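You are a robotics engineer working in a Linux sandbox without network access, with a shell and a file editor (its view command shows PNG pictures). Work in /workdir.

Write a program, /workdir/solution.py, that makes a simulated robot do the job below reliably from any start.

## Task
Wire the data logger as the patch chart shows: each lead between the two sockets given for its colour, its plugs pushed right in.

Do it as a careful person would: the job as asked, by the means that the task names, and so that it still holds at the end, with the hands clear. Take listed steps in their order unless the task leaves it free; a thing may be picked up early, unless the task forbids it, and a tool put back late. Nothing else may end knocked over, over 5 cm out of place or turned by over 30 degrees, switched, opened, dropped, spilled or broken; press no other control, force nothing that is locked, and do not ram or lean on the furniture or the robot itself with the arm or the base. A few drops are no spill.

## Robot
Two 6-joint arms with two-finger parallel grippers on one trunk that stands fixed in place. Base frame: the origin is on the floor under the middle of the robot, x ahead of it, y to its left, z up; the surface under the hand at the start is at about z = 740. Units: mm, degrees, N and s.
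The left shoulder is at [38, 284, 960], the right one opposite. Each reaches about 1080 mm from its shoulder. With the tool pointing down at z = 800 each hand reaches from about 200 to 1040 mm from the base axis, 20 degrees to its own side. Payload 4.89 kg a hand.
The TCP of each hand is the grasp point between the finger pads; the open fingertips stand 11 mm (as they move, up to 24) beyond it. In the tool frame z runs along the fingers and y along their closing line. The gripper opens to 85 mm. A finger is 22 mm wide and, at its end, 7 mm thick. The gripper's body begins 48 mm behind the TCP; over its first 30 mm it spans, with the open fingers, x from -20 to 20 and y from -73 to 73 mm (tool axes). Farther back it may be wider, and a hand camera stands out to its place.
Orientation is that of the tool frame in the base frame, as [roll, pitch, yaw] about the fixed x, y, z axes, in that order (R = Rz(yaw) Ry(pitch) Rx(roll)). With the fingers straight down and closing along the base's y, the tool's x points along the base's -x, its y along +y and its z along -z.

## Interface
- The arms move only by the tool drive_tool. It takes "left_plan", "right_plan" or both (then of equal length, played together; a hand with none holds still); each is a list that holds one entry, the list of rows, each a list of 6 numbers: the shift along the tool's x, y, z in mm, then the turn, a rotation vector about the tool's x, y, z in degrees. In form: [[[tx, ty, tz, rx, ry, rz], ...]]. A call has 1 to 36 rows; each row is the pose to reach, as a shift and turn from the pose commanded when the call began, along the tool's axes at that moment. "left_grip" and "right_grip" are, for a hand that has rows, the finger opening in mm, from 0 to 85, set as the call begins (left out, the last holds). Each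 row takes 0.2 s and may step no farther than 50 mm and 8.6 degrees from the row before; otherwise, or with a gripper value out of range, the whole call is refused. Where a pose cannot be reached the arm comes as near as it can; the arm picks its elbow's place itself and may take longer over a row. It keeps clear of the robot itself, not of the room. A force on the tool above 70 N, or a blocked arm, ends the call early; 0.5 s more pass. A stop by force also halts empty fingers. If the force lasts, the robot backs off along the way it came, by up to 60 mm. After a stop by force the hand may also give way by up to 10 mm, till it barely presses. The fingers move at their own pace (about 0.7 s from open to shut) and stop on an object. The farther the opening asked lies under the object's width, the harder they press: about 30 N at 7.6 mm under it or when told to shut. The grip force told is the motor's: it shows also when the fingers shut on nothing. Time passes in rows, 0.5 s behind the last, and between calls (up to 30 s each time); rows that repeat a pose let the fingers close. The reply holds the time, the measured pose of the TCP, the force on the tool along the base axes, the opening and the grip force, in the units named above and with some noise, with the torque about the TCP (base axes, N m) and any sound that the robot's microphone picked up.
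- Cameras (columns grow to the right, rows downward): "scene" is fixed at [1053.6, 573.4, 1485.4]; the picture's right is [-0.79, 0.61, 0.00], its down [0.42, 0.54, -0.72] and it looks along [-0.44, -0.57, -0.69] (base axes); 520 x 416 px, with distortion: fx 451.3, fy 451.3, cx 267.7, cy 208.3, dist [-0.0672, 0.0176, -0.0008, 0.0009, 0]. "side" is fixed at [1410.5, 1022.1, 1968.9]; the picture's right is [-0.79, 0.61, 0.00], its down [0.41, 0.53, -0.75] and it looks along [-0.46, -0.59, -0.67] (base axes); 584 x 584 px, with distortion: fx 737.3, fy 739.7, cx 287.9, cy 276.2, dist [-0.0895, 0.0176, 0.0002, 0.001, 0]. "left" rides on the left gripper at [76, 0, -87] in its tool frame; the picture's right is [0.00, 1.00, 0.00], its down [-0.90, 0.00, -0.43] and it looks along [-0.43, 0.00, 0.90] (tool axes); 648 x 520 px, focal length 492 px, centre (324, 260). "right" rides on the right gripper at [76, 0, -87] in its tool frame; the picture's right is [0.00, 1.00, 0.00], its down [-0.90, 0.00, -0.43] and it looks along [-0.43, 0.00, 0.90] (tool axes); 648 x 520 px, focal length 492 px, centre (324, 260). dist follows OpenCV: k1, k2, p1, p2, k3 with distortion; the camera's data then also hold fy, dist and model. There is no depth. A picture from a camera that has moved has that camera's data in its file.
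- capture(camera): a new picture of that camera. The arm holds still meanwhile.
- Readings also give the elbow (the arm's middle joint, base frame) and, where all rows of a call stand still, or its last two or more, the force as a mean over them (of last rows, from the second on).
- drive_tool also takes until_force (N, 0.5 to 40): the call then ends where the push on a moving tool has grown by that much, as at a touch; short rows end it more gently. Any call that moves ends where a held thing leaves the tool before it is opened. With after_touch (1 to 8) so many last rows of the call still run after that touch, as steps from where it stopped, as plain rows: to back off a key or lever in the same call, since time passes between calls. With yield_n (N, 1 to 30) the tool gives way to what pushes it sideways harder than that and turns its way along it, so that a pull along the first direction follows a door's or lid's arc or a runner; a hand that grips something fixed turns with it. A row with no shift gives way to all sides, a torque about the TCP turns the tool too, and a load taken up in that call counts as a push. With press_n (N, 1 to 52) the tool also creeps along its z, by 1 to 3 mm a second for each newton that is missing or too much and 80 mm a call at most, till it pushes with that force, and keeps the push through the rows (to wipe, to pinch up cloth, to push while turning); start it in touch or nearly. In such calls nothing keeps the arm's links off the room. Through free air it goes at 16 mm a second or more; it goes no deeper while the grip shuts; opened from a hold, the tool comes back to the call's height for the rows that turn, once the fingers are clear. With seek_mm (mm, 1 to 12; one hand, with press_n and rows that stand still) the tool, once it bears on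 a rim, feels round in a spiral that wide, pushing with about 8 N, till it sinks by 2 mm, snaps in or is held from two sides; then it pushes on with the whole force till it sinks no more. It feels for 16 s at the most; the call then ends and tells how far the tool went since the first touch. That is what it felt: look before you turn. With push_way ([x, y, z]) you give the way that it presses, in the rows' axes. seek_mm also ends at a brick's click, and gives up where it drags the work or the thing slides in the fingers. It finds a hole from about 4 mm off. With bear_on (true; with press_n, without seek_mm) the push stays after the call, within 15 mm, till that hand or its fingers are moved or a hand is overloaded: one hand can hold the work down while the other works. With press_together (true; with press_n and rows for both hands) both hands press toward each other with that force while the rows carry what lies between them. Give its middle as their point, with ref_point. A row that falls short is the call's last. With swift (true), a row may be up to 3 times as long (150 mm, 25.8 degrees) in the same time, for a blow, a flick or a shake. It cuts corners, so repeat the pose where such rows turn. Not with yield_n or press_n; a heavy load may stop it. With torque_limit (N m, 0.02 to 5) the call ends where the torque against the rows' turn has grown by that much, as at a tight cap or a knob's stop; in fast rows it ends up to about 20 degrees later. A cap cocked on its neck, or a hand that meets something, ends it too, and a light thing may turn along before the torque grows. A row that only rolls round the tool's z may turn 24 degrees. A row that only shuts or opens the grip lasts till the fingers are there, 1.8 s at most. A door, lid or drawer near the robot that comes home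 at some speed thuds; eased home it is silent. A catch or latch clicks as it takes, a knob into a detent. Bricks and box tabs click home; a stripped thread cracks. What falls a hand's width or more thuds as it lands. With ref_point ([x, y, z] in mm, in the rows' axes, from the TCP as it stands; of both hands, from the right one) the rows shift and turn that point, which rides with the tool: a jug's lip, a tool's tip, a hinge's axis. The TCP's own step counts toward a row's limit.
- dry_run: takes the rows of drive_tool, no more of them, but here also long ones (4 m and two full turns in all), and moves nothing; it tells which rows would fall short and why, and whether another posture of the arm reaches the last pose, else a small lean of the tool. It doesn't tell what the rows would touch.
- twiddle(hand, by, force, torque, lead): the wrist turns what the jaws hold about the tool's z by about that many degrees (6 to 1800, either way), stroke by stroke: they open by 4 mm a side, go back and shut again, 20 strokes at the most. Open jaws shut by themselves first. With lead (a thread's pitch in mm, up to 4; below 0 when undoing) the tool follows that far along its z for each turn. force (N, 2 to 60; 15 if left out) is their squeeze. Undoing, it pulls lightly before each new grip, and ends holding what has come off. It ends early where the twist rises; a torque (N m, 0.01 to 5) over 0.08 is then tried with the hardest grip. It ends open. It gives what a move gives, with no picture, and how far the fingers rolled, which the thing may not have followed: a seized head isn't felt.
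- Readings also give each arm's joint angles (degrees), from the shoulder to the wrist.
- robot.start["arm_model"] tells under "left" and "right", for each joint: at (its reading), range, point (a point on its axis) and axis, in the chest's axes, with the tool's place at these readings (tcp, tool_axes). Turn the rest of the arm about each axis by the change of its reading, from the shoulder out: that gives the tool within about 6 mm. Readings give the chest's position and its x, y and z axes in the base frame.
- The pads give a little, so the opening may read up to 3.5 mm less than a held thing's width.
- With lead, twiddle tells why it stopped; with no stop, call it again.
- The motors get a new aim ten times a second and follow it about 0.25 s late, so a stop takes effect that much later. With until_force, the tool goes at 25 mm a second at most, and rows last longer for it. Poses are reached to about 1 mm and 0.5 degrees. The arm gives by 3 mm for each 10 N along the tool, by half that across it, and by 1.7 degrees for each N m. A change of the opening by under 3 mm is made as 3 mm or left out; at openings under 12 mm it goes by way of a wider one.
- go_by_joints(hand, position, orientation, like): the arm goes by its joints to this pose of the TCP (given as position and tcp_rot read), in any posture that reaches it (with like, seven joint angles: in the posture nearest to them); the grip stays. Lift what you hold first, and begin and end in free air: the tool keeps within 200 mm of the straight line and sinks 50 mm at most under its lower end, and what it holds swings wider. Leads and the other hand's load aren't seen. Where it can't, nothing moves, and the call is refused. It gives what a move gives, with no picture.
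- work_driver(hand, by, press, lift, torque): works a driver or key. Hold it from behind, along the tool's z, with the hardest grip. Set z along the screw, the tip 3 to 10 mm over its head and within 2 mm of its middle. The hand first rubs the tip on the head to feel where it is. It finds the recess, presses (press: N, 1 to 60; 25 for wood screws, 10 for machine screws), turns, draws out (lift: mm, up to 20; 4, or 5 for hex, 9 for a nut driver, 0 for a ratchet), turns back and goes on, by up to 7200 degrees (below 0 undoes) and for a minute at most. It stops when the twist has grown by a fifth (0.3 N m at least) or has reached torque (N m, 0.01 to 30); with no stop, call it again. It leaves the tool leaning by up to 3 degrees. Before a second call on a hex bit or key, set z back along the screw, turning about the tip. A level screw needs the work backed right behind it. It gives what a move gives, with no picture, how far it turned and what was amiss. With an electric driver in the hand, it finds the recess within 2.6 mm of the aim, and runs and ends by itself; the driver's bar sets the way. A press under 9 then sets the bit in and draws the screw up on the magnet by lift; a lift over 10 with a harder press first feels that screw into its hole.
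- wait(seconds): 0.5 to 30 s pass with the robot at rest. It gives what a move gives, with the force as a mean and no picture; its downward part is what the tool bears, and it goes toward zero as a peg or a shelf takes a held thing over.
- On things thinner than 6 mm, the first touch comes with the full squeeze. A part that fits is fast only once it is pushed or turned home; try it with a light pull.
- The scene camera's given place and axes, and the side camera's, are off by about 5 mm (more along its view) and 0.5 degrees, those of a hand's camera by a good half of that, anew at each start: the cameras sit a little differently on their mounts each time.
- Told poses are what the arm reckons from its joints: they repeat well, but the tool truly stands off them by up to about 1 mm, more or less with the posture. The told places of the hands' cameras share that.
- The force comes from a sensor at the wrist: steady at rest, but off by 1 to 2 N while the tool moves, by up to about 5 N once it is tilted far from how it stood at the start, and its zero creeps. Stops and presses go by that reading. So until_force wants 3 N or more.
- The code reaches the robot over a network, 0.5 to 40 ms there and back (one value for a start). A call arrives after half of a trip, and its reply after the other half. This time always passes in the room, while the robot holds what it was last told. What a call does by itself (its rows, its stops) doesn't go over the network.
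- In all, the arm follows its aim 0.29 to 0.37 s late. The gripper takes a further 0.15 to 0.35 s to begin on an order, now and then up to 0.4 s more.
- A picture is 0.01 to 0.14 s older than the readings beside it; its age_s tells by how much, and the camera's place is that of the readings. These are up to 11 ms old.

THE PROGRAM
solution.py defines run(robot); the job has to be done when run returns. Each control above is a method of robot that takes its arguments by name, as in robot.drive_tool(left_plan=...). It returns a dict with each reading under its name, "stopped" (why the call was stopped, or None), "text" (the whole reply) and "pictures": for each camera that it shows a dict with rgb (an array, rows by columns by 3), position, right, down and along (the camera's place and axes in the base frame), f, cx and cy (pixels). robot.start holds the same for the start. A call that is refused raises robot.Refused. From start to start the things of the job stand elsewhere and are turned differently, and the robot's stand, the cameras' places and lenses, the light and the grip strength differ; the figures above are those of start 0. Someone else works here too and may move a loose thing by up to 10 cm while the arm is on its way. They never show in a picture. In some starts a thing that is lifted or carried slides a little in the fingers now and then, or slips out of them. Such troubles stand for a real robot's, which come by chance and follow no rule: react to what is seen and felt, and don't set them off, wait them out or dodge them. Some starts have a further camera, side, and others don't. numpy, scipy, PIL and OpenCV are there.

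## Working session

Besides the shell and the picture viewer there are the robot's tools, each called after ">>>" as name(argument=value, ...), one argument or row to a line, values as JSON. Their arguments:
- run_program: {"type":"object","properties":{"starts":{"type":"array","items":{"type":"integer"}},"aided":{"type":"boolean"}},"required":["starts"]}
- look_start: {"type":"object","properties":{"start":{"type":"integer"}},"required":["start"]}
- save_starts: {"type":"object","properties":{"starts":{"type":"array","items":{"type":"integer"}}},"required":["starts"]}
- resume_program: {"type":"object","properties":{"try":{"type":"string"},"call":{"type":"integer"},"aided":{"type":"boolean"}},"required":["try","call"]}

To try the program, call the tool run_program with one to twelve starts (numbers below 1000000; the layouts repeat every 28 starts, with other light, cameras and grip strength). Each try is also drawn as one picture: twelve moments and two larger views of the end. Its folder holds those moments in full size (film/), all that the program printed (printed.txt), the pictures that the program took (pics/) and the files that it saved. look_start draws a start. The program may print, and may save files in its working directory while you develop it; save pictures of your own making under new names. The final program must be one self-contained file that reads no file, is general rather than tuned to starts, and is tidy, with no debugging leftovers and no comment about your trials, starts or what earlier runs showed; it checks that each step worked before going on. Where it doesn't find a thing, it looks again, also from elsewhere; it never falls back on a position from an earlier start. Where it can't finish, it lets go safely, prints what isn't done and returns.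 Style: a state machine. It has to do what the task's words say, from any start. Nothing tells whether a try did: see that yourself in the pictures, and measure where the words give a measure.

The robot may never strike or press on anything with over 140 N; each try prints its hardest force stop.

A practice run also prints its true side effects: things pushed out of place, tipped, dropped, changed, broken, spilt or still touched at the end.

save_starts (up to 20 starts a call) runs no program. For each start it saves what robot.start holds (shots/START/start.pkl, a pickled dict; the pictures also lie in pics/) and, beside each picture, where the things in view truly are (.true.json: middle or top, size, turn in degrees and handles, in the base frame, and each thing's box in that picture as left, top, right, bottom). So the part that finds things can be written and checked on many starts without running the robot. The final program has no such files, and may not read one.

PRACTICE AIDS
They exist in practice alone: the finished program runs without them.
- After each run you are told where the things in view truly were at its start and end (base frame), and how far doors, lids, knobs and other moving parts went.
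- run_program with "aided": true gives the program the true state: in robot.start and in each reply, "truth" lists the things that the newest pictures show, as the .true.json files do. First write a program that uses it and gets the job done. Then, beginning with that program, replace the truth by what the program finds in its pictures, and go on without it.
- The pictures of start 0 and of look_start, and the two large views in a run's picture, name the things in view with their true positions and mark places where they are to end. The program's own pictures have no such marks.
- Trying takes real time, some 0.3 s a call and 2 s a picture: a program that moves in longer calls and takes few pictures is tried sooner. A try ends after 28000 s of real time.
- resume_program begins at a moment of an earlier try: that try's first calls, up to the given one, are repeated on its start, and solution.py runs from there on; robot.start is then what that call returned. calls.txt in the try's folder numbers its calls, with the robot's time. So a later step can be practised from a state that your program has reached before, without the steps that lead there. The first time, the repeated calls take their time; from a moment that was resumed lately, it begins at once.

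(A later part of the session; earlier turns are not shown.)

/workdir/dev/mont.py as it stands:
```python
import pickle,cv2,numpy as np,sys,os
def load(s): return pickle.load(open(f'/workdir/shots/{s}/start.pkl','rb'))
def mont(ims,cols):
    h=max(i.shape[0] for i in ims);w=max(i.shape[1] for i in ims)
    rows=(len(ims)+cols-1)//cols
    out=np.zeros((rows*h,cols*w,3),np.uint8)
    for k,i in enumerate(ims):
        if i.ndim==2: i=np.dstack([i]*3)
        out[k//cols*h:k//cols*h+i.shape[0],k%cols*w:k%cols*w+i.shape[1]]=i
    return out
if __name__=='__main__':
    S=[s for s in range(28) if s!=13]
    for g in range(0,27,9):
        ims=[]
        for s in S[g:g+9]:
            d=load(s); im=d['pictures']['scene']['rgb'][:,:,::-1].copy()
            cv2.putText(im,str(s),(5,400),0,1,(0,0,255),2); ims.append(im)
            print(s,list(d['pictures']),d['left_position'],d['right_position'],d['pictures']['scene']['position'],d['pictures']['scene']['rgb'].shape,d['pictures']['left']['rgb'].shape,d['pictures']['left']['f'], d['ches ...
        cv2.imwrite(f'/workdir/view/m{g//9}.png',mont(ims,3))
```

```bash
cd /workdir && cat src/d_chart.py src/e_plug.py
```

```text
# ---------------------------------------------------------------- the chart

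def colour_bars(view, colour):
    """The left and right ends of long, thin, nearly level patches of a colour."""
    hue = cv2.cvtColor(view.balanced, cv2.COLOR_RGB2HSV)[..., 0]
    hues = np.array(list(HUES.values()), np.float32)
    nearest = np.abs(wrap(hue[..., None] - hues)).argmin(axis=2)
    mask = (nearest == list(HUES).index(colour)) & (view.vivid > 0.7)
    mask = cv2.morphologyEx(mask.astype(np.uint8), cv2.MORPH_OPEN, np.ones((2, 5), np.uint8), anchor=(2, 0))
    count, labels, sizes, _ = cv2.connectedComponentsWithStats(mask)
    bars = []
    for label in range(1, count):
        if sizes[label, cv2.CC_STAT_WIDTH] > 70:
            pixels = np.argwhere(labels == label)[:, ::-1]
            middle = pixels.mean(axis=0)
            spreads, ways = np.linalg.eigh(np.cov(pixels.T))
            way = ways[:, 1] * np.sign(ways[0, 1])
            if spreads[1] > 80 * spreads[0] and way[0] > 0.9:
                bars.append(middle + np.outer(np.percentile((pixels - middle) @ way, (0.5, 99.5)), way))
    return bars


def on_chart(warp, across, down):
    """Pixels of a grid on the chart, where the drawn leads go across from 0 to 1 and lie one unit apart."""
    return cv2.perspectiveTransform(np.dstack(np.meshgrid(across, down)).astype(float), warp)


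def find_chart(view):
    """The warp from the chart to the picture and each colour's line, or None."""
    def scatter(bars):
        return np.abs(np.diff(sorted(bars, key=lambda bar: bar[0, 1]), axis=0)[:, :, 0]).max()

    choices = list(itertools.product(*(colour_bars(view, colour)[:4] for colour in HUES)))
    if not choices:
        return None
    bars = np.array(min(choices, key=scatter))
    order = np.argsort(bars[:, :, 1].sum(axis=1))
    gaps = np.linalg.norm(np.diff(bars[order].mean(axis=1), axis=0), axis=1)
    lines = np.zeros(len(bars))
    lines[order] = np.cumsum([0, *np.round(gaps / np.median(gaps))])
    places = np.array([(end, line) for line in lines for end in (0, 1)], float)
    warp = cv2.findHomography(places, bars.reshape(-1, 2))[0]
    if warp is None or lines.max() > 6 or len(set(lines)) < len(lines):
        return None
    if np.abs(cv2.perspectiveTransform(places[None], warp)[0] - bars.reshape(-1, 2)).max() > 4:
        return None

    def drawn(line):
        shade = sample(view.light, on_chart(warp, np.linspace(0.2, 0.8, 25), line + np.array([0.0, 0.3])))
        return np.percentile(shade[1] - shade[0], 20)

    grey = max(set(range(int(lines.max()) - 6, 7)) - set(lines), key=drawn)
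    return warp, dict(zip(COLOURS, [*lines, grey]))


def lettering(ink):
    """The writing in the middle of a patch, cut out and brought to one size."""
    ink = cv2.GaussianBlur(ink.astype(np.float32), (0, 0), 1.0)
    ink = ink - cv2.morphologyEx(ink, cv2.MORPH_OPEN, np.ones((31, 31), np.uint8))
    _, _, boxes, _ = cv2.connectedComponentsWithStats((ink > 0.45 * np.percentile(ink, 98)).astype(np.uint8))
    left, top, width, height, _ = boxes[1:].T
    letters = ((height > 0.25 * len(ink)) & (top > 0) & (top + height < len(ink))
               & (left > 0) & (left + width < ink.shape[1]))
    if not letters.any():
        return np.zeros((32, 128), np.float32)
    rows = slice(int(np.median(top[letters])), int(np.median((top + height)[letters])))
    columns = slice(left[letters].min(), (left + width)[letters].max())
    return cv2.GaussianBlur(cv2.resize(ink[rows, columns], (128, 32), interpolation=cv2.INTER_AREA), (0, 0), 1.2)


def socket_labels(views, row):
    """The writing over each socket from the picture that shows it best, or None where one is in no picture."""
    labels = []
    for socket in row.sockets:
        patch = grid(socket + 29 * UP, row.rightward, -UP, np.arange(-21, 21, 0.25), np.arange(0, 19, 0.25))
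        corners = patch[::15, ::33].reshape(-1, 3)
        clear = [view for view in views if view.shows(corners).all() and not view.hides(corners).any()]
        if not clear:
            return None
        view = max(clear, key=lambda view: (socket - view.position) @ row.inward / length(socket - view.position) ** 2)
        labels.append(lettering(view.sample(view.rgb.mean(axis=2), patch)))
    return labels


def match_words(words, labels, first_column):
    """For each word the label that it equals, or None where the reading is in doubt."""
    def alike(word, label):
        padded = cv2.copyMakeBorder(word[:, first_column:], 2, 2, 4, 4, cv2.BORDER_REPLICATE)
        return cv2.matchTemplate(padded, label[:, first_column:], cv2.TM_CCOEFF_NORMED).max()

    scores = np.array([[alike(word, label) for label in labels] for word in words])
    lines, chosen = linear_sum_assignment(-scores)
    own = scores[lines, chosen]
    swapped = scores[:, chosen] + scores[:, chosen].T - own - own[:, None]
    sure = np.sort(own)[1] > 0.55 and swapped[~np.eye(len(own), dtype=bool)].max() < -0.12
    return chosen if sure else None


def read_chart(view, labels):
    """For each socket the colour that belongs in it, or None."""
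    chart = find_chart(view)
    if chart is None:
        return None
    warp, lines = chart
    wiring = {}
    for sockets, across, first_column in ((SOURCES, (-0.62, -0.01), 0), (CHANNELS, (1.01, 1.5), 88)):
        words = []
        for line in lines.values():
            pixels = on_chart(warp, np.arange(*across, 1 / 300), line + np.arange(-0.7, 0.5, 1 / 55))
            words.append(lettering(-sample(view.rgb.mean(axis=2), pixels)))
        chosen = match_words(words, [labels[socket] for socket in sockets], first_column)
        if chosen is None:
            return None
        wiring.update({sockets[label]: colour for label, colour in zip(chosen, lines)})
    return wiring


# ---------------------------------------------------------------- plugs in pictures

@dataclass
class Plug:
    """The middle of the body's front, and the plug's axes: along the pin, to the left and up. Both may be stacks."""
    front: np.ndarray
    axes: np.ndarray
    colour: str = None

    @property
    def forward(self):
        return self.axes[..., 0]

    def at(self, along):
        return self.front + along * self.forward

    def place(self, points):
        """Points given in the plug's own axes, in the base frame."""
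        return self.front[..., None, :] + points @ np.swapaxes(self.axes, -1, -2)

    def moved(self, steps):
        """Shifted along its own axes and turned about the middle of its body."""
        axes = self.axes @ Rotation.from_rotvec(steps[..., 3:], degrees=True).as_matrix()
        return Plug(self.at(-BODY / 2) + steps[..., :3] @ self.axes.T + BODY / 2 * axes[..., 0], axes, self.colour)

    def pick(self, index):
        return Plug(self.front[index], self.axes[index], self.colour)


def grazing(eye, circles, side):
    """In a cross-section made of circles (x, y, radius): where the eye's ray grazes one side, and the normal there."""
    circles = np.array(circles, float)
    normals = side * unit((circles[:, :2] - eye[..., None, :])[..., ::-1] * [-1, 1])
    points = circles[:, :2] + circles[:, 2:] * normals
    outermost = ((points - circles[:, :2].mean(axis=0)) * normals).sum(axis=-1).argmax(axis=-1)[..., None, None]
    return (np.take_along_axis(values, outermost, axis=-2)[..., 0, :] for values in (points, normals))


def outline(plug, view):
    """Pixels on the plug's silhouette, and the outward normals there: body, then boot, then pin."""
    eye = np.einsum("...i,...ij->...j", view.position - plug.front, plug.axes)
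    core, points, normals, tangents = BODY_HALF - BODY_ROUND, [], [], []

    def add(axis, places, point, normal):
        for place in places:
            points.append(np.insert(point, axis, place, axis=-1))
            normals.append(np.insert(normal, axis, 0.0, axis=-1))
            tangents.append(np.eye(3)[axis])

    section = [(y, z, BODY_ROUND) for y in (core, -core) for z in (core, -core)]
    profile = [(-BODY_ROUND, core, BODY_ROUND), (BODY_ROUND - BODY, core, BODY_ROUND),
               (0, PIN_RADIUS - 0.3, 0), (-BODY, BOOT_RADII[0] - 0.3, 0)]
    for side in (1, -1):
        add(0, np.linspace(-4, 4 - BODY, 6), *grazing(eye[..., 1:], section, side))
    for side in (1, -1):
        add(1, (-2.4, -0.8, 0.8, 2.4), *grazing(eye[..., ::2], profile, side))
    across = unit(eye[..., :0:-1] * [-1, 1])
    for side, share in itertools.product((1, -1), (0.35, 0.6, 0.85)):
        add(0, [-BODY - share * (BOOT_END - BODY)], side * across * np.interp(share, (0, 1), BOOT_RADII), side * across)
    ahead = np.broadcast_to([1.0, 0.0], across.shape)
    add(1, (-0.7, 0.7), ahead * -BOOT_END + [0, CORD_RADIUS], -ahead)
    for side in (1, -1):
        add(0, np.linspace(11, PIN - 3, 5), side * across * PIN_RADIUS, side * across)
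    add(1, (-0.6, 0.6), ahead * PIN + np.sign(PIN - eye[..., :1]) * [0, PIN_RADIUS - 1], ahead)

    points, normals = np.stack(points, axis=-2), np.stack(normals, axis=-2)
    pixels = view.project(plug.place(points))
    across = unit((view.project(plug.place(points + tangents)) - pixels)[..., ::-1] * [-1, 1])
    outward = ((view.project(plug.place(points + normals)) - pixels) * across).sum(axis=-1, keepdims=True)
    return pixels, across * np.sign(outward)


BODY_SIDES, BODY_EDGE, BOOT_EDGE, PIN_EDGE = slice(0, 12), slice(0, 20), slice(20, 28), slice(28, 40)
LIKE_ENOUGH = 0.62


def likeness(plug, view):
    """About 1 for a plug that shows well: edges along the outline, a body that stands out, a dark boot, a bare pin."""
    pixels, normals = outline(plug, view)
    doubled = np.stack([normals[..., 0] ** 2 - normals[..., 1] ** 2, 2 * normals.prod(axis=-1)], axis=-1)
    glaring = sample(view.glare, pixels)
    edges = ((sample(view.edges, pixels) * doubled).sum(axis=-1) + 0.3 * glaring).mean(axis=-1)

    step = 1.3 * normals * view.focus / np.linalg.norm(plug.front - view.position, axis=-1)[..., None, None]
    inside, outside = (pixels - step)[..., BODY_EDGE, :], (pixels + step)[..., BODY_EDGE, :]
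    coloured = sample(view.vivid, inside) - 0.5 * sample(view.vivid, outside) + 0.3 * glaring[..., BODY_EDGE]
    body = plug.place(np.array([(x, y, 5.5) for x in (-4, -11, -19, -26) for y in (-4.0, 0, 4.0)]))
    top = np.median(view.sample(view.light, body), axis=-1)
    lighter = np.clip((top[..., None] - sample(view.light, outside) - 0.03) / 0.12, -1, 1).mean(axis=-1)
    grey = np.maximum(lighter, 0.6 * view.sample(view.glare, body).mean(axis=-1))
    grey -= 1.5 * view.sample(view.vivid, body).mean(axis=-1)

    boot = plug.place(np.array([(-34, 0, 3), (-36, 0, 2.5), (-38, 0, 2.5)]))
    contrast = top - np.median(view.sample(view.light, boot), axis=-1)
    dark = np.clip(contrast / 0.45, 0, 1) * np.clip(1.5 - view.sample(view.vivid, boot).min(axis=-1), 0, 1)
    painted = view.sample(view.vivid, plug.place(np.array([(x, 0, 1.5) for x in (9, 14, 19, 24)]))).mean(axis=-1)
    return edges + 0.4 * np.maximum(coloured.mean(axis=-1), 0.8 * grey) + 0.2 * dark - 0.15 * painted - 0.1


def best_match(plug, view, *ranges):
    """Of all shifts and turns in these six ranges, the likest."""
    trials = plug.moved(np.array(list(itertools.product(*ranges)), float))
    return trials.pick(likeness(trials, view).argmax())


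def colour_of(plug, view):
    """Judged where the body and the cord are neither shining nor too bright for the camera."""
    pixels, normals = outline(plug, view)
    scale = view.focus / length(plug.front - view.position)
    rim = pixels[BODY_EDGE, None] - normals[BODY_EDGE, None] * (scale * np.array([[0.3], [1.0], [1.8], [2.6]]))
    shown = sample(view.glare, rim).min(axis=1) < 0.5
    if np.sum(sample(view.vivid, rim).max(axis=1) > 0.5) <= 0.45 * shown.sum():
        return "grey"
    cord = view.project(plug.place(np.array([(x, y, 1.0) for x in (-42, -44, -46) for y in (-1, 0, 1)])))
    pixels = np.concatenate([rim.reshape(-1, 2), cord])
    hue, saturation, _ = cv2.cvtColor(sample(view.balanced, pixels)[None], cv2.COLOR_RGB2HSV)[0].T
    weights = saturation ** 2 * np.where(sample(view.rgb, pixels).max(axis=1) < 246, 1.0, 0.05)
    return max(HUES, key=lambda name: (weights * np.exp(-0.5 * (wrap(hue - HUES[name]) / 12) ** 2)).sum())


def edge_offsets(view, colour, pixels, normals, reach):
    """How far out along each normal the plug's edge lies, and how far that can be trusted."""
    offsets = np.arange(-2 * reach, 2 * reach + 0.25, 0.5)
    profiles = sample(view.balanced, pixels[:, None] + normals[:, None] * offsets[:, None])
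    profiles /= profiles.max(axis=(1, 2), keepdims=True) + 30
    if colour != "grey":
        profiles[BODY_SIDES] /= profiles[BODY_SIDES].max(axis=2, keepdims=True) + 0.15
    tint = np.full(3, 1 / 3) if colour == "grey" else np.cos(np.radians(HUES[colour] - np.array([0, 120, 240])))
    levels = profiles.mean(axis=2)
    levels[BODY_EDGE] = -np.maximum.accumulate((profiles[BODY_EDGE] @ tint)[:, ::-1], axis=1)[:, ::-1]
    slopes = levels[:, 2:] - levels[:, :-2]
    slopes[PIN_EDGE] = np.abs(slopes[PIN_EDGE])
    peaks = (slopes[:, 1:-1] >= slopes[:, :-2]) & (slopes[:, 1:-1] > np.maximum(slopes[:, 2:], 0))
    rating = peaks * slopes[:, 1:-1] * np.exp(-0.5 * (offsets[2:-2] / (0.7 * reach)) ** 2)
    lines, best = np.arange(len(pixels)), rating.argmax(axis=1)
    shift = peak_shift(slopes[lines, best], slopes[lines, best + 1], slopes[lines, best + 2])
    trust = rating[lines, best] / (rating[lines, best] + 0.03)
    trust[PIN_EDGE.start:-2] *= 0.3
    trust[BOOT_EDGE.start:BOOT_EDGE.stop - 2] *= 0.6
    return offsets[best + 2] + 0.5 * shift, trust


def fit_plug(plug, views, spread, expected=None):
    """Draws the outline onto the pictures' edges. `spread` tells how far the plug may be from the expected one."""
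    expected, spread = expected or plug, np.asarray(spread, float)
    for reach in (2.5, 2.0, 1.5, 1.2, 1.0):
        off = np.concatenate([(plug.at(-BODY / 2) - expected.at(-BODY / 2)) @ plug.axes,
                              Rotation.from_matrix(expected.axes.T @ plug.axes).as_rotvec(degrees=True)])
        slopes, gaps = [np.diag(1 / spread)], [-off / spread]
        for view in views:
            pixels, normals = outline(plug, view)
            scale = view.focus / length(plug.front - view.position)
            offsets, trust = edge_offsets(view, plug.colour, pixels, normals, max(2.0, reach * scale))
            trust = trust / np.hypot(0.5, offsets / reach ** 2)
            change = ((outline(plug.moved(0.1 * np.eye(6)), view)[0] - pixels) * normals).sum(axis=-1).T / 0.1
            slopes.append(change * trust[:, None])
            gaps.append(offsets * trust)
        plug = plug.moved(np.linalg.lstsq(np.concatenate(slopes), np.concatenate(gaps), rcond=None)[0])
    return plug


def dark_spots(view, row):
    """Places on the bench that are dark over about a boot's size, the darkest first."""
    along, out = np.arange(-200.0, SOCKET_STEPS[-1] + 200), np.arange(-BOX_DEPTH, 340.0)
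    points = grid(row.point(0, 0, BODY_HALF), row.rightward, -row.inward, along, out)
    light = view.sample(view.light, points)
    dip = cv2.GaussianBlur(light, (0, 0), 5.0) - cv2.GaussianBlur(light, (0, 0), 2.0)
    closed = cv2.morphologyEx(light, cv2.MORPH_CLOSE, np.ones((15, 15), np.uint8)) - light
    spots = (dip == cv2.dilate(dip, np.ones((5, 5), np.uint8))) & (dip > 0.04) & (closed > 0.15)
    spots = points[spots][np.argsort(-dip[spots])]
    return spots[view.shows(spots, 4) & ~view.hides(spots) & ~row.hides(spots, view.position)][:150]


def in_sight(plug, view, row):
    """Whether the body and the boot show in the picture, with the pin outside the boxes."""
    points = plug.place(np.array([(8.0, 0, 0), (-BODY / 2, 0, 0), (3 - BOOT_END, 0, 0)]))
    free = view.shows(points, 20) & ~view.hides(points) & ~row.hides(points, view.position)
    return free.all(axis=-1) & ~row.in_box(plug.at(PIN), -4.0)


def find_plugs(view, row):
    """The plugs that lie on the bench."""
    boots = dark_spots(view, row)
    if not len(boots):
        return []
    axes = level_axes(direction(np.arange(0, 360, 8)))
    trials = Plug(boots[:, None] + (BODY + 4.5) * axes[..., 0], np.broadcast_to(axes, (len(boots), *axes.shape)))
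    rating, found = likeness(trials, view) * in_sight(trials, view, row), []
    for boot in np.argsort(-rating.max(axis=1))[:40]:
        plug = trials.pick((boot, rating[boot].argmax()))
        plug = best_match(plug, view, (-4, -2, 0, 2, 4), (-3, -1.5, 0, 1.5, 3), [0], [0], [0], (-8, -4, 0, 4, 8))
        plug = fit_plug(replace(plug, colour=colour_of(plug, view)), [view], (3, 3, 0.3, 0.1, 0.5, 8))
        found.append((likeness(plug, view) * in_sight(plug, view, row), plug))
    plugs = []
    for rating, plug in sorted(found, key=lambda pair: -pair[0]):
        middle = plug.at(-BODY / 2)
        if rating > LIKE_ENOUGH and all(length(middle - other.at(-BODY / 2)) > 13 for other in plugs):
            plugs.append(replace(plug, colour=colour_of(plug, view)))
    return plugs
```

```bash
cd /workdir && cat src/f_arm.py src/g_plan.py dev/ex5.py dev/lib.py
```

```text
# ---------------------------------------------------------------- the arms

@dataclass
class Pose:
    """The TCP and the tool's axes. Both may be stacks."""
    position: np.ndarray
    axes: np.ndarray

    def shifted(self, step):
        return Pose(self.position + step, self.axes)

    def place(self, points):
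        """Points given in the tool's axes, in the base frame."""
        return self.position[..., None, :] + points @ np.swapaxes(self.axes, -1, -2)

    def pick(self, index):
        return Pose(self.position[index], self.axes[index])

    def toward(self, other, share):
        swing = Rotation.from_matrix(self.axes.T @ other.axes).as_rotvec()
        return Pose(self.position + share * (other.position - self.position),
                    self.axes @ Rotation.from_rotvec(share * swing).as_matrix())

    def held(self, plug):
        """A plug in the tool's axes."""
        return Plug((plug.front - self.position) @ self.axes, self.axes.T @ plug.axes, plug.colour)

    def holding(self, held):
        """A held plug in the base frame."""
        return Plug(self.position + self.axes @ held.front, self.axes @ held.axes, held.colour)


def pose_that_puts(held, front, axes):
    """The pose that brings a held plug's front and axes there."""
    tool = axes @ held.axes.T
    return Pose(front - tool @ held.front, tool)


def viewing_pose(target, distance, way, tilt):
    """The pose whose camera looks at the target, along the heading `way` and tilted from straight down."""
    axes = tool_axes(direction(way), tilt + CAMERA_TILT)
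    return Pose(target - axes @ (distance * CAMERA_AXES[:, 2] + CAMERA_PLACE), axes)


@dataclass
class Posture:
    """An arm's joints from the shoulder to the hand, its spare reach, and the turn and lean of its last joint."""
    joints: np.ndarray
    spare: np.ndarray
    twist: np.ndarray
    lean: np.ndarray


class Arm:
    def __init__(self, robot, name):
        self.robot, self.name, self.side = robot, name, 1 if name == "left" else -1
        self.shoulder = np.array(robot.start["chest position"]) + SHOULDER * [1, self.side, 1]
        self.mount, self.calibrated = np.zeros(6), False
        self.read(robot.start)
        self.aim = self.pose

    def read(self, reply):
        axes = Rotation.from_euler("xyz", reply[f"{self.name}_tcp_rot"], degrees=True).as_matrix()
        self.pose = Pose(np.array(reply[f"{self.name}_position"], float), axes)
        self.force = np.array(reply.get(f"{self.name}_mean force", reply[f"{self.name}_wrist_force"]), float)
        self.width = reply[f"{self.name}_gripper_width"]

    def posture(self, pose):
        along = pose.axes[..., 2]
        hand = pose.position - TOOL_LENGTH * along
        flat = (hand - self.shoulder) * [1, 1, 0]
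        offset = np.arcsin(np.minimum(WRIST_OFFSET / np.linalg.norm(flat, axis=-1, keepdims=True), 1.0))
        ahead = unit(flat) * np.cos(offset) + self.side * np.cross(UP, unit(flat)) * np.sin(offset)
        aside = np.cross(UP, ahead)
        link = unit(np.cross(along, aside))
        wrist = hand - WRIST_LINK * link + self.side * WRIST_OFFSET * aside
        span = np.linalg.norm(wrist - self.shoulder, axis=-1, keepdims=True)
        near = np.minimum((UPPER_ARM ** 2 + span ** 2 - FOREARM ** 2) / (2 * span), UPPER_ARM)
        line = unit(wrist - self.shoulder)
        elbow = self.shoulder + near * line + np.sqrt(UPPER_ARM ** 2 - near ** 2) * np.cross(line, aside)
        joints = np.stack([self.shoulder + 0 * hand, elbow, wrist, hand - WRIST_LINK * link, hand], axis=-2)
        twist = np.degrees(np.arctan2((link * pose.axes[..., 1]).sum(-1), -(link * pose.axes[..., 0]).sum(-1)))
        return Posture(joints, UPPER_ARM + FOREARM - span[..., 0], twist, np.abs((along * aside).sum(-1)))

    def reaches(self, pose, spare=5.0):
        posture = self.posture(pose)
        return ((posture.spare > spare) & (posture.spare < 580) & (np.abs(posture.twist) < 168)
                & (posture.lean < 0.99) & (posture.joints[..., 2].min(axis=-1) > BENCH_Z + 85))

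    def drive(self, poses, grip=None, pressing=False, **options):
        """Plays poses as rows; False if the call was stopped. Unless pressing, the arm is taken to be at its aim."""
        rows = [[*((pose.position - self.aim.position) @ self.aim.axes),
                 *Rotation.from_matrix(self.aim.axes.T @ pose.axes).as_rotvec(degrees=True)] for pose in poses]
        options[f"{self.name}_plan"] = [np.round(rows, 3).tolist()]
        if grip is not None:
            options[f"{self.name}_grip"] = float(grip)
        reply = self.robot.drive_tool(**options)
        self.read(reply)
        self.aim = poses[-1] if pressing and not reply["stopped"] else self.pose
        return not reply["stopped"]

    def path(self, start, end, pace):
        """Rows between two poses, turning the way that keeps the last joint off its stop."""
        swing = self.posture(start).twist - self.posture(end).twist
        if abs(swing) > 120:
            middle = Pose((start.position + end.position) / 2, turn(UP, swing / 2) @ start.axes)
            return self.path(start, middle, pace) + self.path(middle, end, pace)
        count = int(max(length(end.position - start.position) / pace, angle_between(start.axes, end.axes) / 7)) + 1
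        return [start.toward(end, (index + 1) / count) for index in range(count)]

    def move(self, *stations, pace=40.0, **options):
        rows = [row for start, end in zip((self.aim, *stations), stations) for row in self.path(start, end, pace)]
        while rows:
            count = next((index for index, row in enumerate(rows)
                          if index == 34 or angle_between(self.aim.axes, row.axes) > 150), len(rows))
            part, rows = rows[:count], rows[count:]
            if not self.drive(part + part[-1:], pressing=bool(rows) or options.get("pressing", False),
                              **{key: value for key, value in options.items() if key != "pressing"}):
                return False
        return True

    def settle(self, pose):
        """Takes out what a move has left of its way."""
        for _ in range(2):
            if length(self.pose.position - pose.position) > 0.45 or angle_between(self.pose.axes, pose.axes) > 0.4:
                self.move(pose)

    def grip(self, opening):
        self.drive([self.aim] * 4, grip=opening)

    def look(self):
        return View(self.robot.capture(camera=self.name)["pictures"][self.name], self.mount, self.width)


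# ---------------------------------------------------------------- planning

@cache
def hand_points(opening):
    """Points on the skin of the hand and its camera, in the tool's axes."""
    half, tip = opening / 2, fingertip(opening)
    sections = np.array([(-200, 45, 45), (-80, 38, 45), (-78, 20, 65 + 0.1 * opening), (-48, 20, 58 + 0.18 * opening),
                         (tip - 54, 16, min(half + 40, 73)), (tip - 46, 14, min(half + 33, 73)),
                         (tip - 37, 11, half + 15), (tip - 8, 11, half + 12.5), (tip, 11, half + 7)])
    points = []
    for z in np.concatenate([np.arange(-200, -80, 30), np.linspace(-80, tip, 18)]):
        thick, wide = (np.interp(z, sections[:, 0], sections[:, column]) for column in (1, 2))
        points += [(x, y, z) for x in (-thick, 0, thick) for y in (-wide, -0.6 * wide, 0.6 * wide, wide)]
    camera = CAMERA_PLACE + np.array(list(itertools.product((-24, 0, 24), repeat=3))) + [0, 0, -12]
    return np.concatenate([points, camera])


class Workplace:
    """What the hands have to keep clear of: the bench, the boxes and the plugs that are in."""

    def __init__(self, row):
        self.row, self.seated = row, {}

    def fits(self, arm, pose, opening, socket=None, spare=5.0):
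        points = pose.place(hand_points(round(opening)))
        touching = self.row.in_box(points, 1.5) | (points[..., 2] < self.row.bench)
        along, out = self.row.along(points), self.row.out(points)
        for index in self.seated.keys() - {socket}:
            distance = np.hypot(along - SOCKET_STEPS[index], points[..., 2] - self.row.first[2])
            touching |= (distance < np.where(out < BODY + 2, 10.0, 5.0)) & (out < BOOT_END + 4)
        return arm.reaches(pose, spare) & ~touching.any(axis=-1)

    def seat(self, arm, held, socket, gap=0.0):
        """The axes in which the arm best brings a held plug to within `gap` of home, or None."""
        rolls = np.arange(-20.0, 56.0, 4.0)
        axes = level_axes(self.row.inward) @ Rotation.from_euler("x", rolls[:, None], degrees=True).as_matrix()
        good, spare = np.ones(len(rolls), bool), np.inf
        for out, height in ((gap, 0), (PIN + 3, 0), (PIN + AIM_OUT, AIM_UP)):
            pose = pose_that_puts(held, self.row.sockets[socket] - out * self.row.inward + height * UP, axes)
            good &= self.fits(arm, pose, RELEASE if out == gap else 2 * BODY_HALF, socket)
            spare = np.minimum(spare, arm.posture(pose).spare)
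        costs = np.where(good, np.abs(rolls) + 0.6 * np.maximum(30 - spare, 0), np.inf)
        return axes[costs.argmin()] if good.any() else None


@dataclass(frozen=True)
class Grasp:
    """Where along a lying plug the fingers pinch, how the tool stands to it, and how high the fingertips stay."""
    along: float
    pitch: float
    yaw: float = 0.0
    roll: float = 0.0
    lift: float = 1.3

    @property
    def on_body(self):
        return -BODY < self.along < 0

    @property
    def skew(self):
        return abs(wrap(2 * self.yaw) / 2)

    @property
    def opening(self):
        return (26 if self.on_body else 18) + 0.36 * self.skew

    @property
    def exact(self):
        """Whether it holds the plug well enough to put it into a socket."""
        return -BODY < self.along < -17 and abs(self.yaw) <= 30 and self.roll == 0 and 15 <= self.pitch <= 40

    def pose(self, plug):
        forward, tip = direction(heading(plug.forward) + self.yaw), fingertip(self.opening)
        axes, slope = tool_axes(forward, self.pitch, self.roll), np.tan(np.radians(self.pitch)) + 1e-6
        pinch = (min(6 / slope, 22 * np.hypot(1, slope) - 6 * slope) - 6 * slope) / 2
        position = plug.at(self.along) - pinch * forward - axes @ [-11, 0, tip]
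        dip = abs(axes[2, 1]) * (self.opening / 2 + 7)
        return Pose(position + (self.lift + dip - BODY_HALF) * UP, axes)

    def held(self, plug):
        """The plug in the tool's axes, once the fingers have turned it straight."""
        axes = turn(UP, self.yaw if abs(self.yaw) < 90 else wrap(self.yaw + 180)) @ plug.axes
        return self.pose(plug).held(Plug(plug.at(self.along) - self.along * axes[:, 0], axes, plug.colour))


def all_grasps():
    """Each grasp with what speaks against it, clutter aside."""
    parts = {-21: 0.0, -25: 0.4, -12: 0.3, 16: 0.6, -46: 0.6}
    pitches = {30: 0.0, 20: 0.2, 40: 0.3, 50: 0.6, 8: 0.5}
    yaws = (0, 15, -15, 30, -30, 45, -45, 180, 160, -160)
    for along, pitch, yaw, roll, lift in itertools.product(parts, pitches, yaws, (0, 14, -14), (1.3, 5.0)):
        grasp = Grasp(along, pitch, yaw, roll, lift)
        if grasp.on_body or (grasp.skew <= 30 and lift < 2):
            yield grasp, parts[along] + pitches[pitch] + (grasp.skew / 35) ** 2 + abs(roll) / 14 + (lift > 2) * 0.7


class Clutter:
    """What a picture shows around a lying plug: other plugs, and cords beside or across it."""

    def __init__(self, view, plug, others):
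        self.view, self.plug = view, plug
        scale = view.focus / length(plug.front - view.position)
        disc = cv2.getStructuringElement(cv2.MORPH_ELLIPSE, (2 * round(3.5 * scale) + 1,) * 2)
        ridges = np.clip((cv2.morphologyEx(view.light, cv2.MORPH_TOPHAT, disc) - 0.08) / 0.12, 0, 0.7)
        own, plugs = self.mask([plug], 2.0 * scale, 22), self.mask(others, 0.5 * scale, 0)
        self.cords = cv2.blur(np.maximum(view.vivid, ridges) * (1 - own), (round(2.5 * scale),) * 2)
        self.plugs = plugs * (1 - self.mask([plug], 0, 0))

        places = np.arange(-BOOT_END, PIN)
        top = plug.at(places[:, None]) + np.outer(np.where((places > -BODY) & (places < 0), 8.0, 4.0), UP)
        foreign = view.sample(view.vivid, top) > 0.85
        if plug.colour != "grey":
            hue = cv2.cvtColor(view.sample(view.balanced, top)[None], cv2.COLOR_RGB2HSV)[0, :, 0]
            names = np.array(list(HUES))[np.abs(wrap(hue[:, None] - list(HUES.values()))).argmin(axis=1)]
            foreign &= (names != plug.colour) | (places > 9) | ((places < -BODY - 3) & (places > 3 - BOOT_END))
        self.crossings = places[np.convolve(foreign, np.ones(3), "same") > 1.5]

    def mask(self, plugs, margin, cord):
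        mask = np.zeros(self.view.light.shape, np.float32)
        for plug in plugs:
            for ends, half in (((0, -BODY), BODY_HALF - 1), ((PIN, -BOOT_END - cord), PIN_RADIUS)):
                corners = np.array(list(itertools.product(ends, (-half, half), (-half, half))), float)
                hull = cv2.convexHull(np.round(self.view.project(plug.place(corners))).astype(np.int32))
                cv2.fillConvexPoly(mask, hull, 1.0)
                cv2.polylines(mask, [hull], True, 1.0, round(2 * margin) + 1)
        return mask

    def at(self, points):
        """How surely a cord, and how surely a plug, lies at the worst of these points."""
        unseen = 0.4 * (~self.view.shows(points) | self.view.hides(points))
        return (np.maximum(self.view.sample(self.cords, points), unseen).max(axis=-1),
                self.view.sample(self.plugs, points).max(axis=-1))

    def against(self, grasp, pose):
        tip, wide = fingertip(grasp.opening), grasp.opening / 2 + 9
        swept = pose.place(np.array(list(itertools.product(
            (-11, -5.5, 0, 5.5, 11), np.linspace(-wide, wide, 17), (tip, tip - 8, tip - 16)))))
        cord, plug = self.at(swept[swept[:, 2] < self.plug.front[2] + 10])
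        crossed = np.any(np.abs(self.crossings - grasp.along - 1) < 14)
        passes_over = grasp.lift > 2 and not np.any(np.abs(self.crossings - grasp.along) < 24)
        return 9 * crossed + 9 * plug + (2.5 if passes_over else 7) * cord


def choose_grasp(place, arms, clutter, socket, tried):
    """The arm and grasp for a plug, and whether it can go straight into the socket."""
    plug, options = clutter.plug, []

    @cache
    def seats(arm, pitch, along, lift):
        return place.seat(arm, Grasp(along, pitch, lift=lift).held(plug), socket) is not None

    inserter = next((arm for arm in arms if any(seats(arm, pitch, -21, 1.3) for pitch in (20, 30, 40))), None)
    if inserter is None:
        return None
    grasps, costs = zip(*all_grasps())
    poses = [grasp.pose(plug) for grasp in grasps]
    stack = Pose(np.array([pose.position for pose in poses]), np.array([pose.axes for pose in poses]))
    for arm in arms:
        spare = arm.posture(stack).spare
        for index in np.flatnonzero(arm.reaches(stack, 3.0)):
            grasp = grasps[index]
            direct = arm is inserter and grasp.exact and seats(arm, grasp.pitch, grasp.along, grasp.lift)
            cost = costs[index] + 3.0 * (not direct) + 3.0 * (arm is not inserter) + max(15 - spare[index], 0) / 10
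            cost += sum(1.5 * (old.along == grasp.along) + 0.7 * (old.pitch == grasp.pitch) + 2.0 * (old == grasp)
                        for old in tried)
            options.append((cost, index, arm, direct))
    best, least = None, np.inf
    for cost, index, arm, direct in sorted(options, key=lambda option: option[0]):
        if cost >= least:
            break
        grasp, pose = grasps[index], poses[index]
        cost += clutter.against(grasp, pose)
        if cost < least and all(place.fits(arm, step, grasp.opening, spare=3.0) for step in (pose, above(pose, HOVER))):
            best, least = (arm, grasp, direct, inserter), cost
    return best


def above(pose, distance):
    """The pose drawn back, between straight up and back along the fingers."""
    return pose.shifted(distance * unit(UP - pose.axes[:, 2]))


def choose_rest(place, arm, inserter, clutter, held, anchor):
    """A free place on the bench for a held plug, where the inserting arm can take it well; as a lying plug."""
    row, plug = place.row, clutter.plug
    steps = np.array(list(itertools.product(np.arange(-150, 151, 15), np.arange(55, 220, 15), (0, 25, -25))), float)
    along = np.clip(row.along(plug.front) + steps[:, 0], 0, SOCKET_STEPS[-1])
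    rests = Plug(row.point(along[:, None], steps[:, 1:2], BODY_HALF), level_axes(direction(row.yaw + steps[:, 2])))
    again = pose_that_puts(Grasp(-21, 25).held(plug), rests.front, rests.axes)
    good = inserter.reaches(again, 15.0) & (np.linalg.norm(rests.front - anchor, axis=1) < 300)
    good &= place.fits(arm, pose_that_puts(held, rests.front + UP, rests.axes), RELEASE)
    costs = np.linalg.norm(rests.front - plug.front, axis=1) / 100 + np.abs(steps[:, 2]) / 100
    for weight, xs, ys in ((4, (-34, -4), (-22, 22)), (1.5, (-46, 32), (-6, 6))):
        patch = np.array(list(itertools.product(np.arange(*xs, 3), np.arange(*ys, 3), [0.0])))
        cord, other = clutter.at(rests.place(patch))
        costs += weight * (cord + other)
    return rests.pick(np.where(good, costs, np.inf).argmin()) if good.any() else None

import pickle
def run(robot):
    L,R=Arm(robot,'left'),Arm(robot,'right');pics=[]
    def look(a):
        p=robot.capture(camera=a.name)['pictures'][a.name];pics.append(p);return View(p,a.mount,a.width)
    up=R.pose.shifted([0,0,1250-R.pose.position[2]]);print(R.move(up,Pose(np.array([300.,-300,1250]),up.axes)))
    print(L.move(Pose(np.array([680.,380,1060]),tool_axes([0,-1,0],78))))
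    v=look(L);row=find_row(v);S=[(v,measure_rings(v,row,9))];row,L.mount=fit_row(S,row,L.mount)
    for along,out,h,dist,way,tilt in ((310,-170,110,620,0,54),(80,40,10,280,35,28),(310,40,10,270,0,30),(540,40,10,280,-35,28),(330,10,20,180,0,15)):
        for k in range(10):
            p=viewing_pose(row.point(along+15*k,out,h),dist,row.yaw+way,tilt)
            if L.reaches(p):break
        ok=L.move(p);q=L.posture(L.pose)
        v=look(L);r=measure_rings(v,row,9)
        if r:S.append((v,r));row,L.mount=fit_row(S,row,L.mount)
        print(k,ok,'err %.1f'%length(L.pose.position-p.position),'tw %.0f'%q.twist,len(r),row.first.round(1),'%.2f'%row.yaw,L.mount.round(2))
    V=[View(p,L.mount) for p in pics]
    labels=socket_labels(V[2:],row);w=labels and read_chart(V[1],labels)
    print('WIRING',w and ''.join(w[i][0] for i in range(14)))
    pickle.dump((pics,row.first,row.yaw,L.mount),open('pics.pkl','wb'))
import glob,pickle,time,json,sys
sys.path.insert(0,'/workdir/dev')
from mont import mont,load
for _f in sorted(glob.glob('/workdir/src/*.py')): exec(compile(open(_f).read(),_f,'exec'))
np.set_printoptions(precision=2,suppress=True,linewidth=200)
def bgr(v): return np.clip(v.rgb[:,:,::-1],0,255).astype(np.uint8).copy()
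def truth(s): return [t for t in json.load(open(f'/workdir/shots/{s}/pics/000_scene.true.json'))['things'] if 'plug' in t['name']]
def survey(s):
    f,y,m=pickle.load(open('/workdir/dev/cal006.pkl','rb'))[s]
    return Row(f,y),[View(p,m) for p in pickle.load(open(f'/workdir/runs/006_start{s}/pics.pkl','rb'))]
def draw(im,plug,view,col=(255,0,255),text=None,k=1):
    px,n=outline(plug,view)
    for p in px: cv2.circle(im,tuple(np.round((p+0.5)*k-0.5).astype(int)),1,col,-1)
    if text: cv2.putText(im,text,tuple((view.project(plug.at(-50))*k).astype(int)),0,0.45,(0,0,0),3);cv2.putText(im,text,tuple((view.project(plug.at(-50))*k).astype(int)),0,0.45,(255,255,255),1)
def show(ims,cols,name='a'): cv2.imwrite(f'/workdir/view/{name}.png',mont(ims,cols))
```

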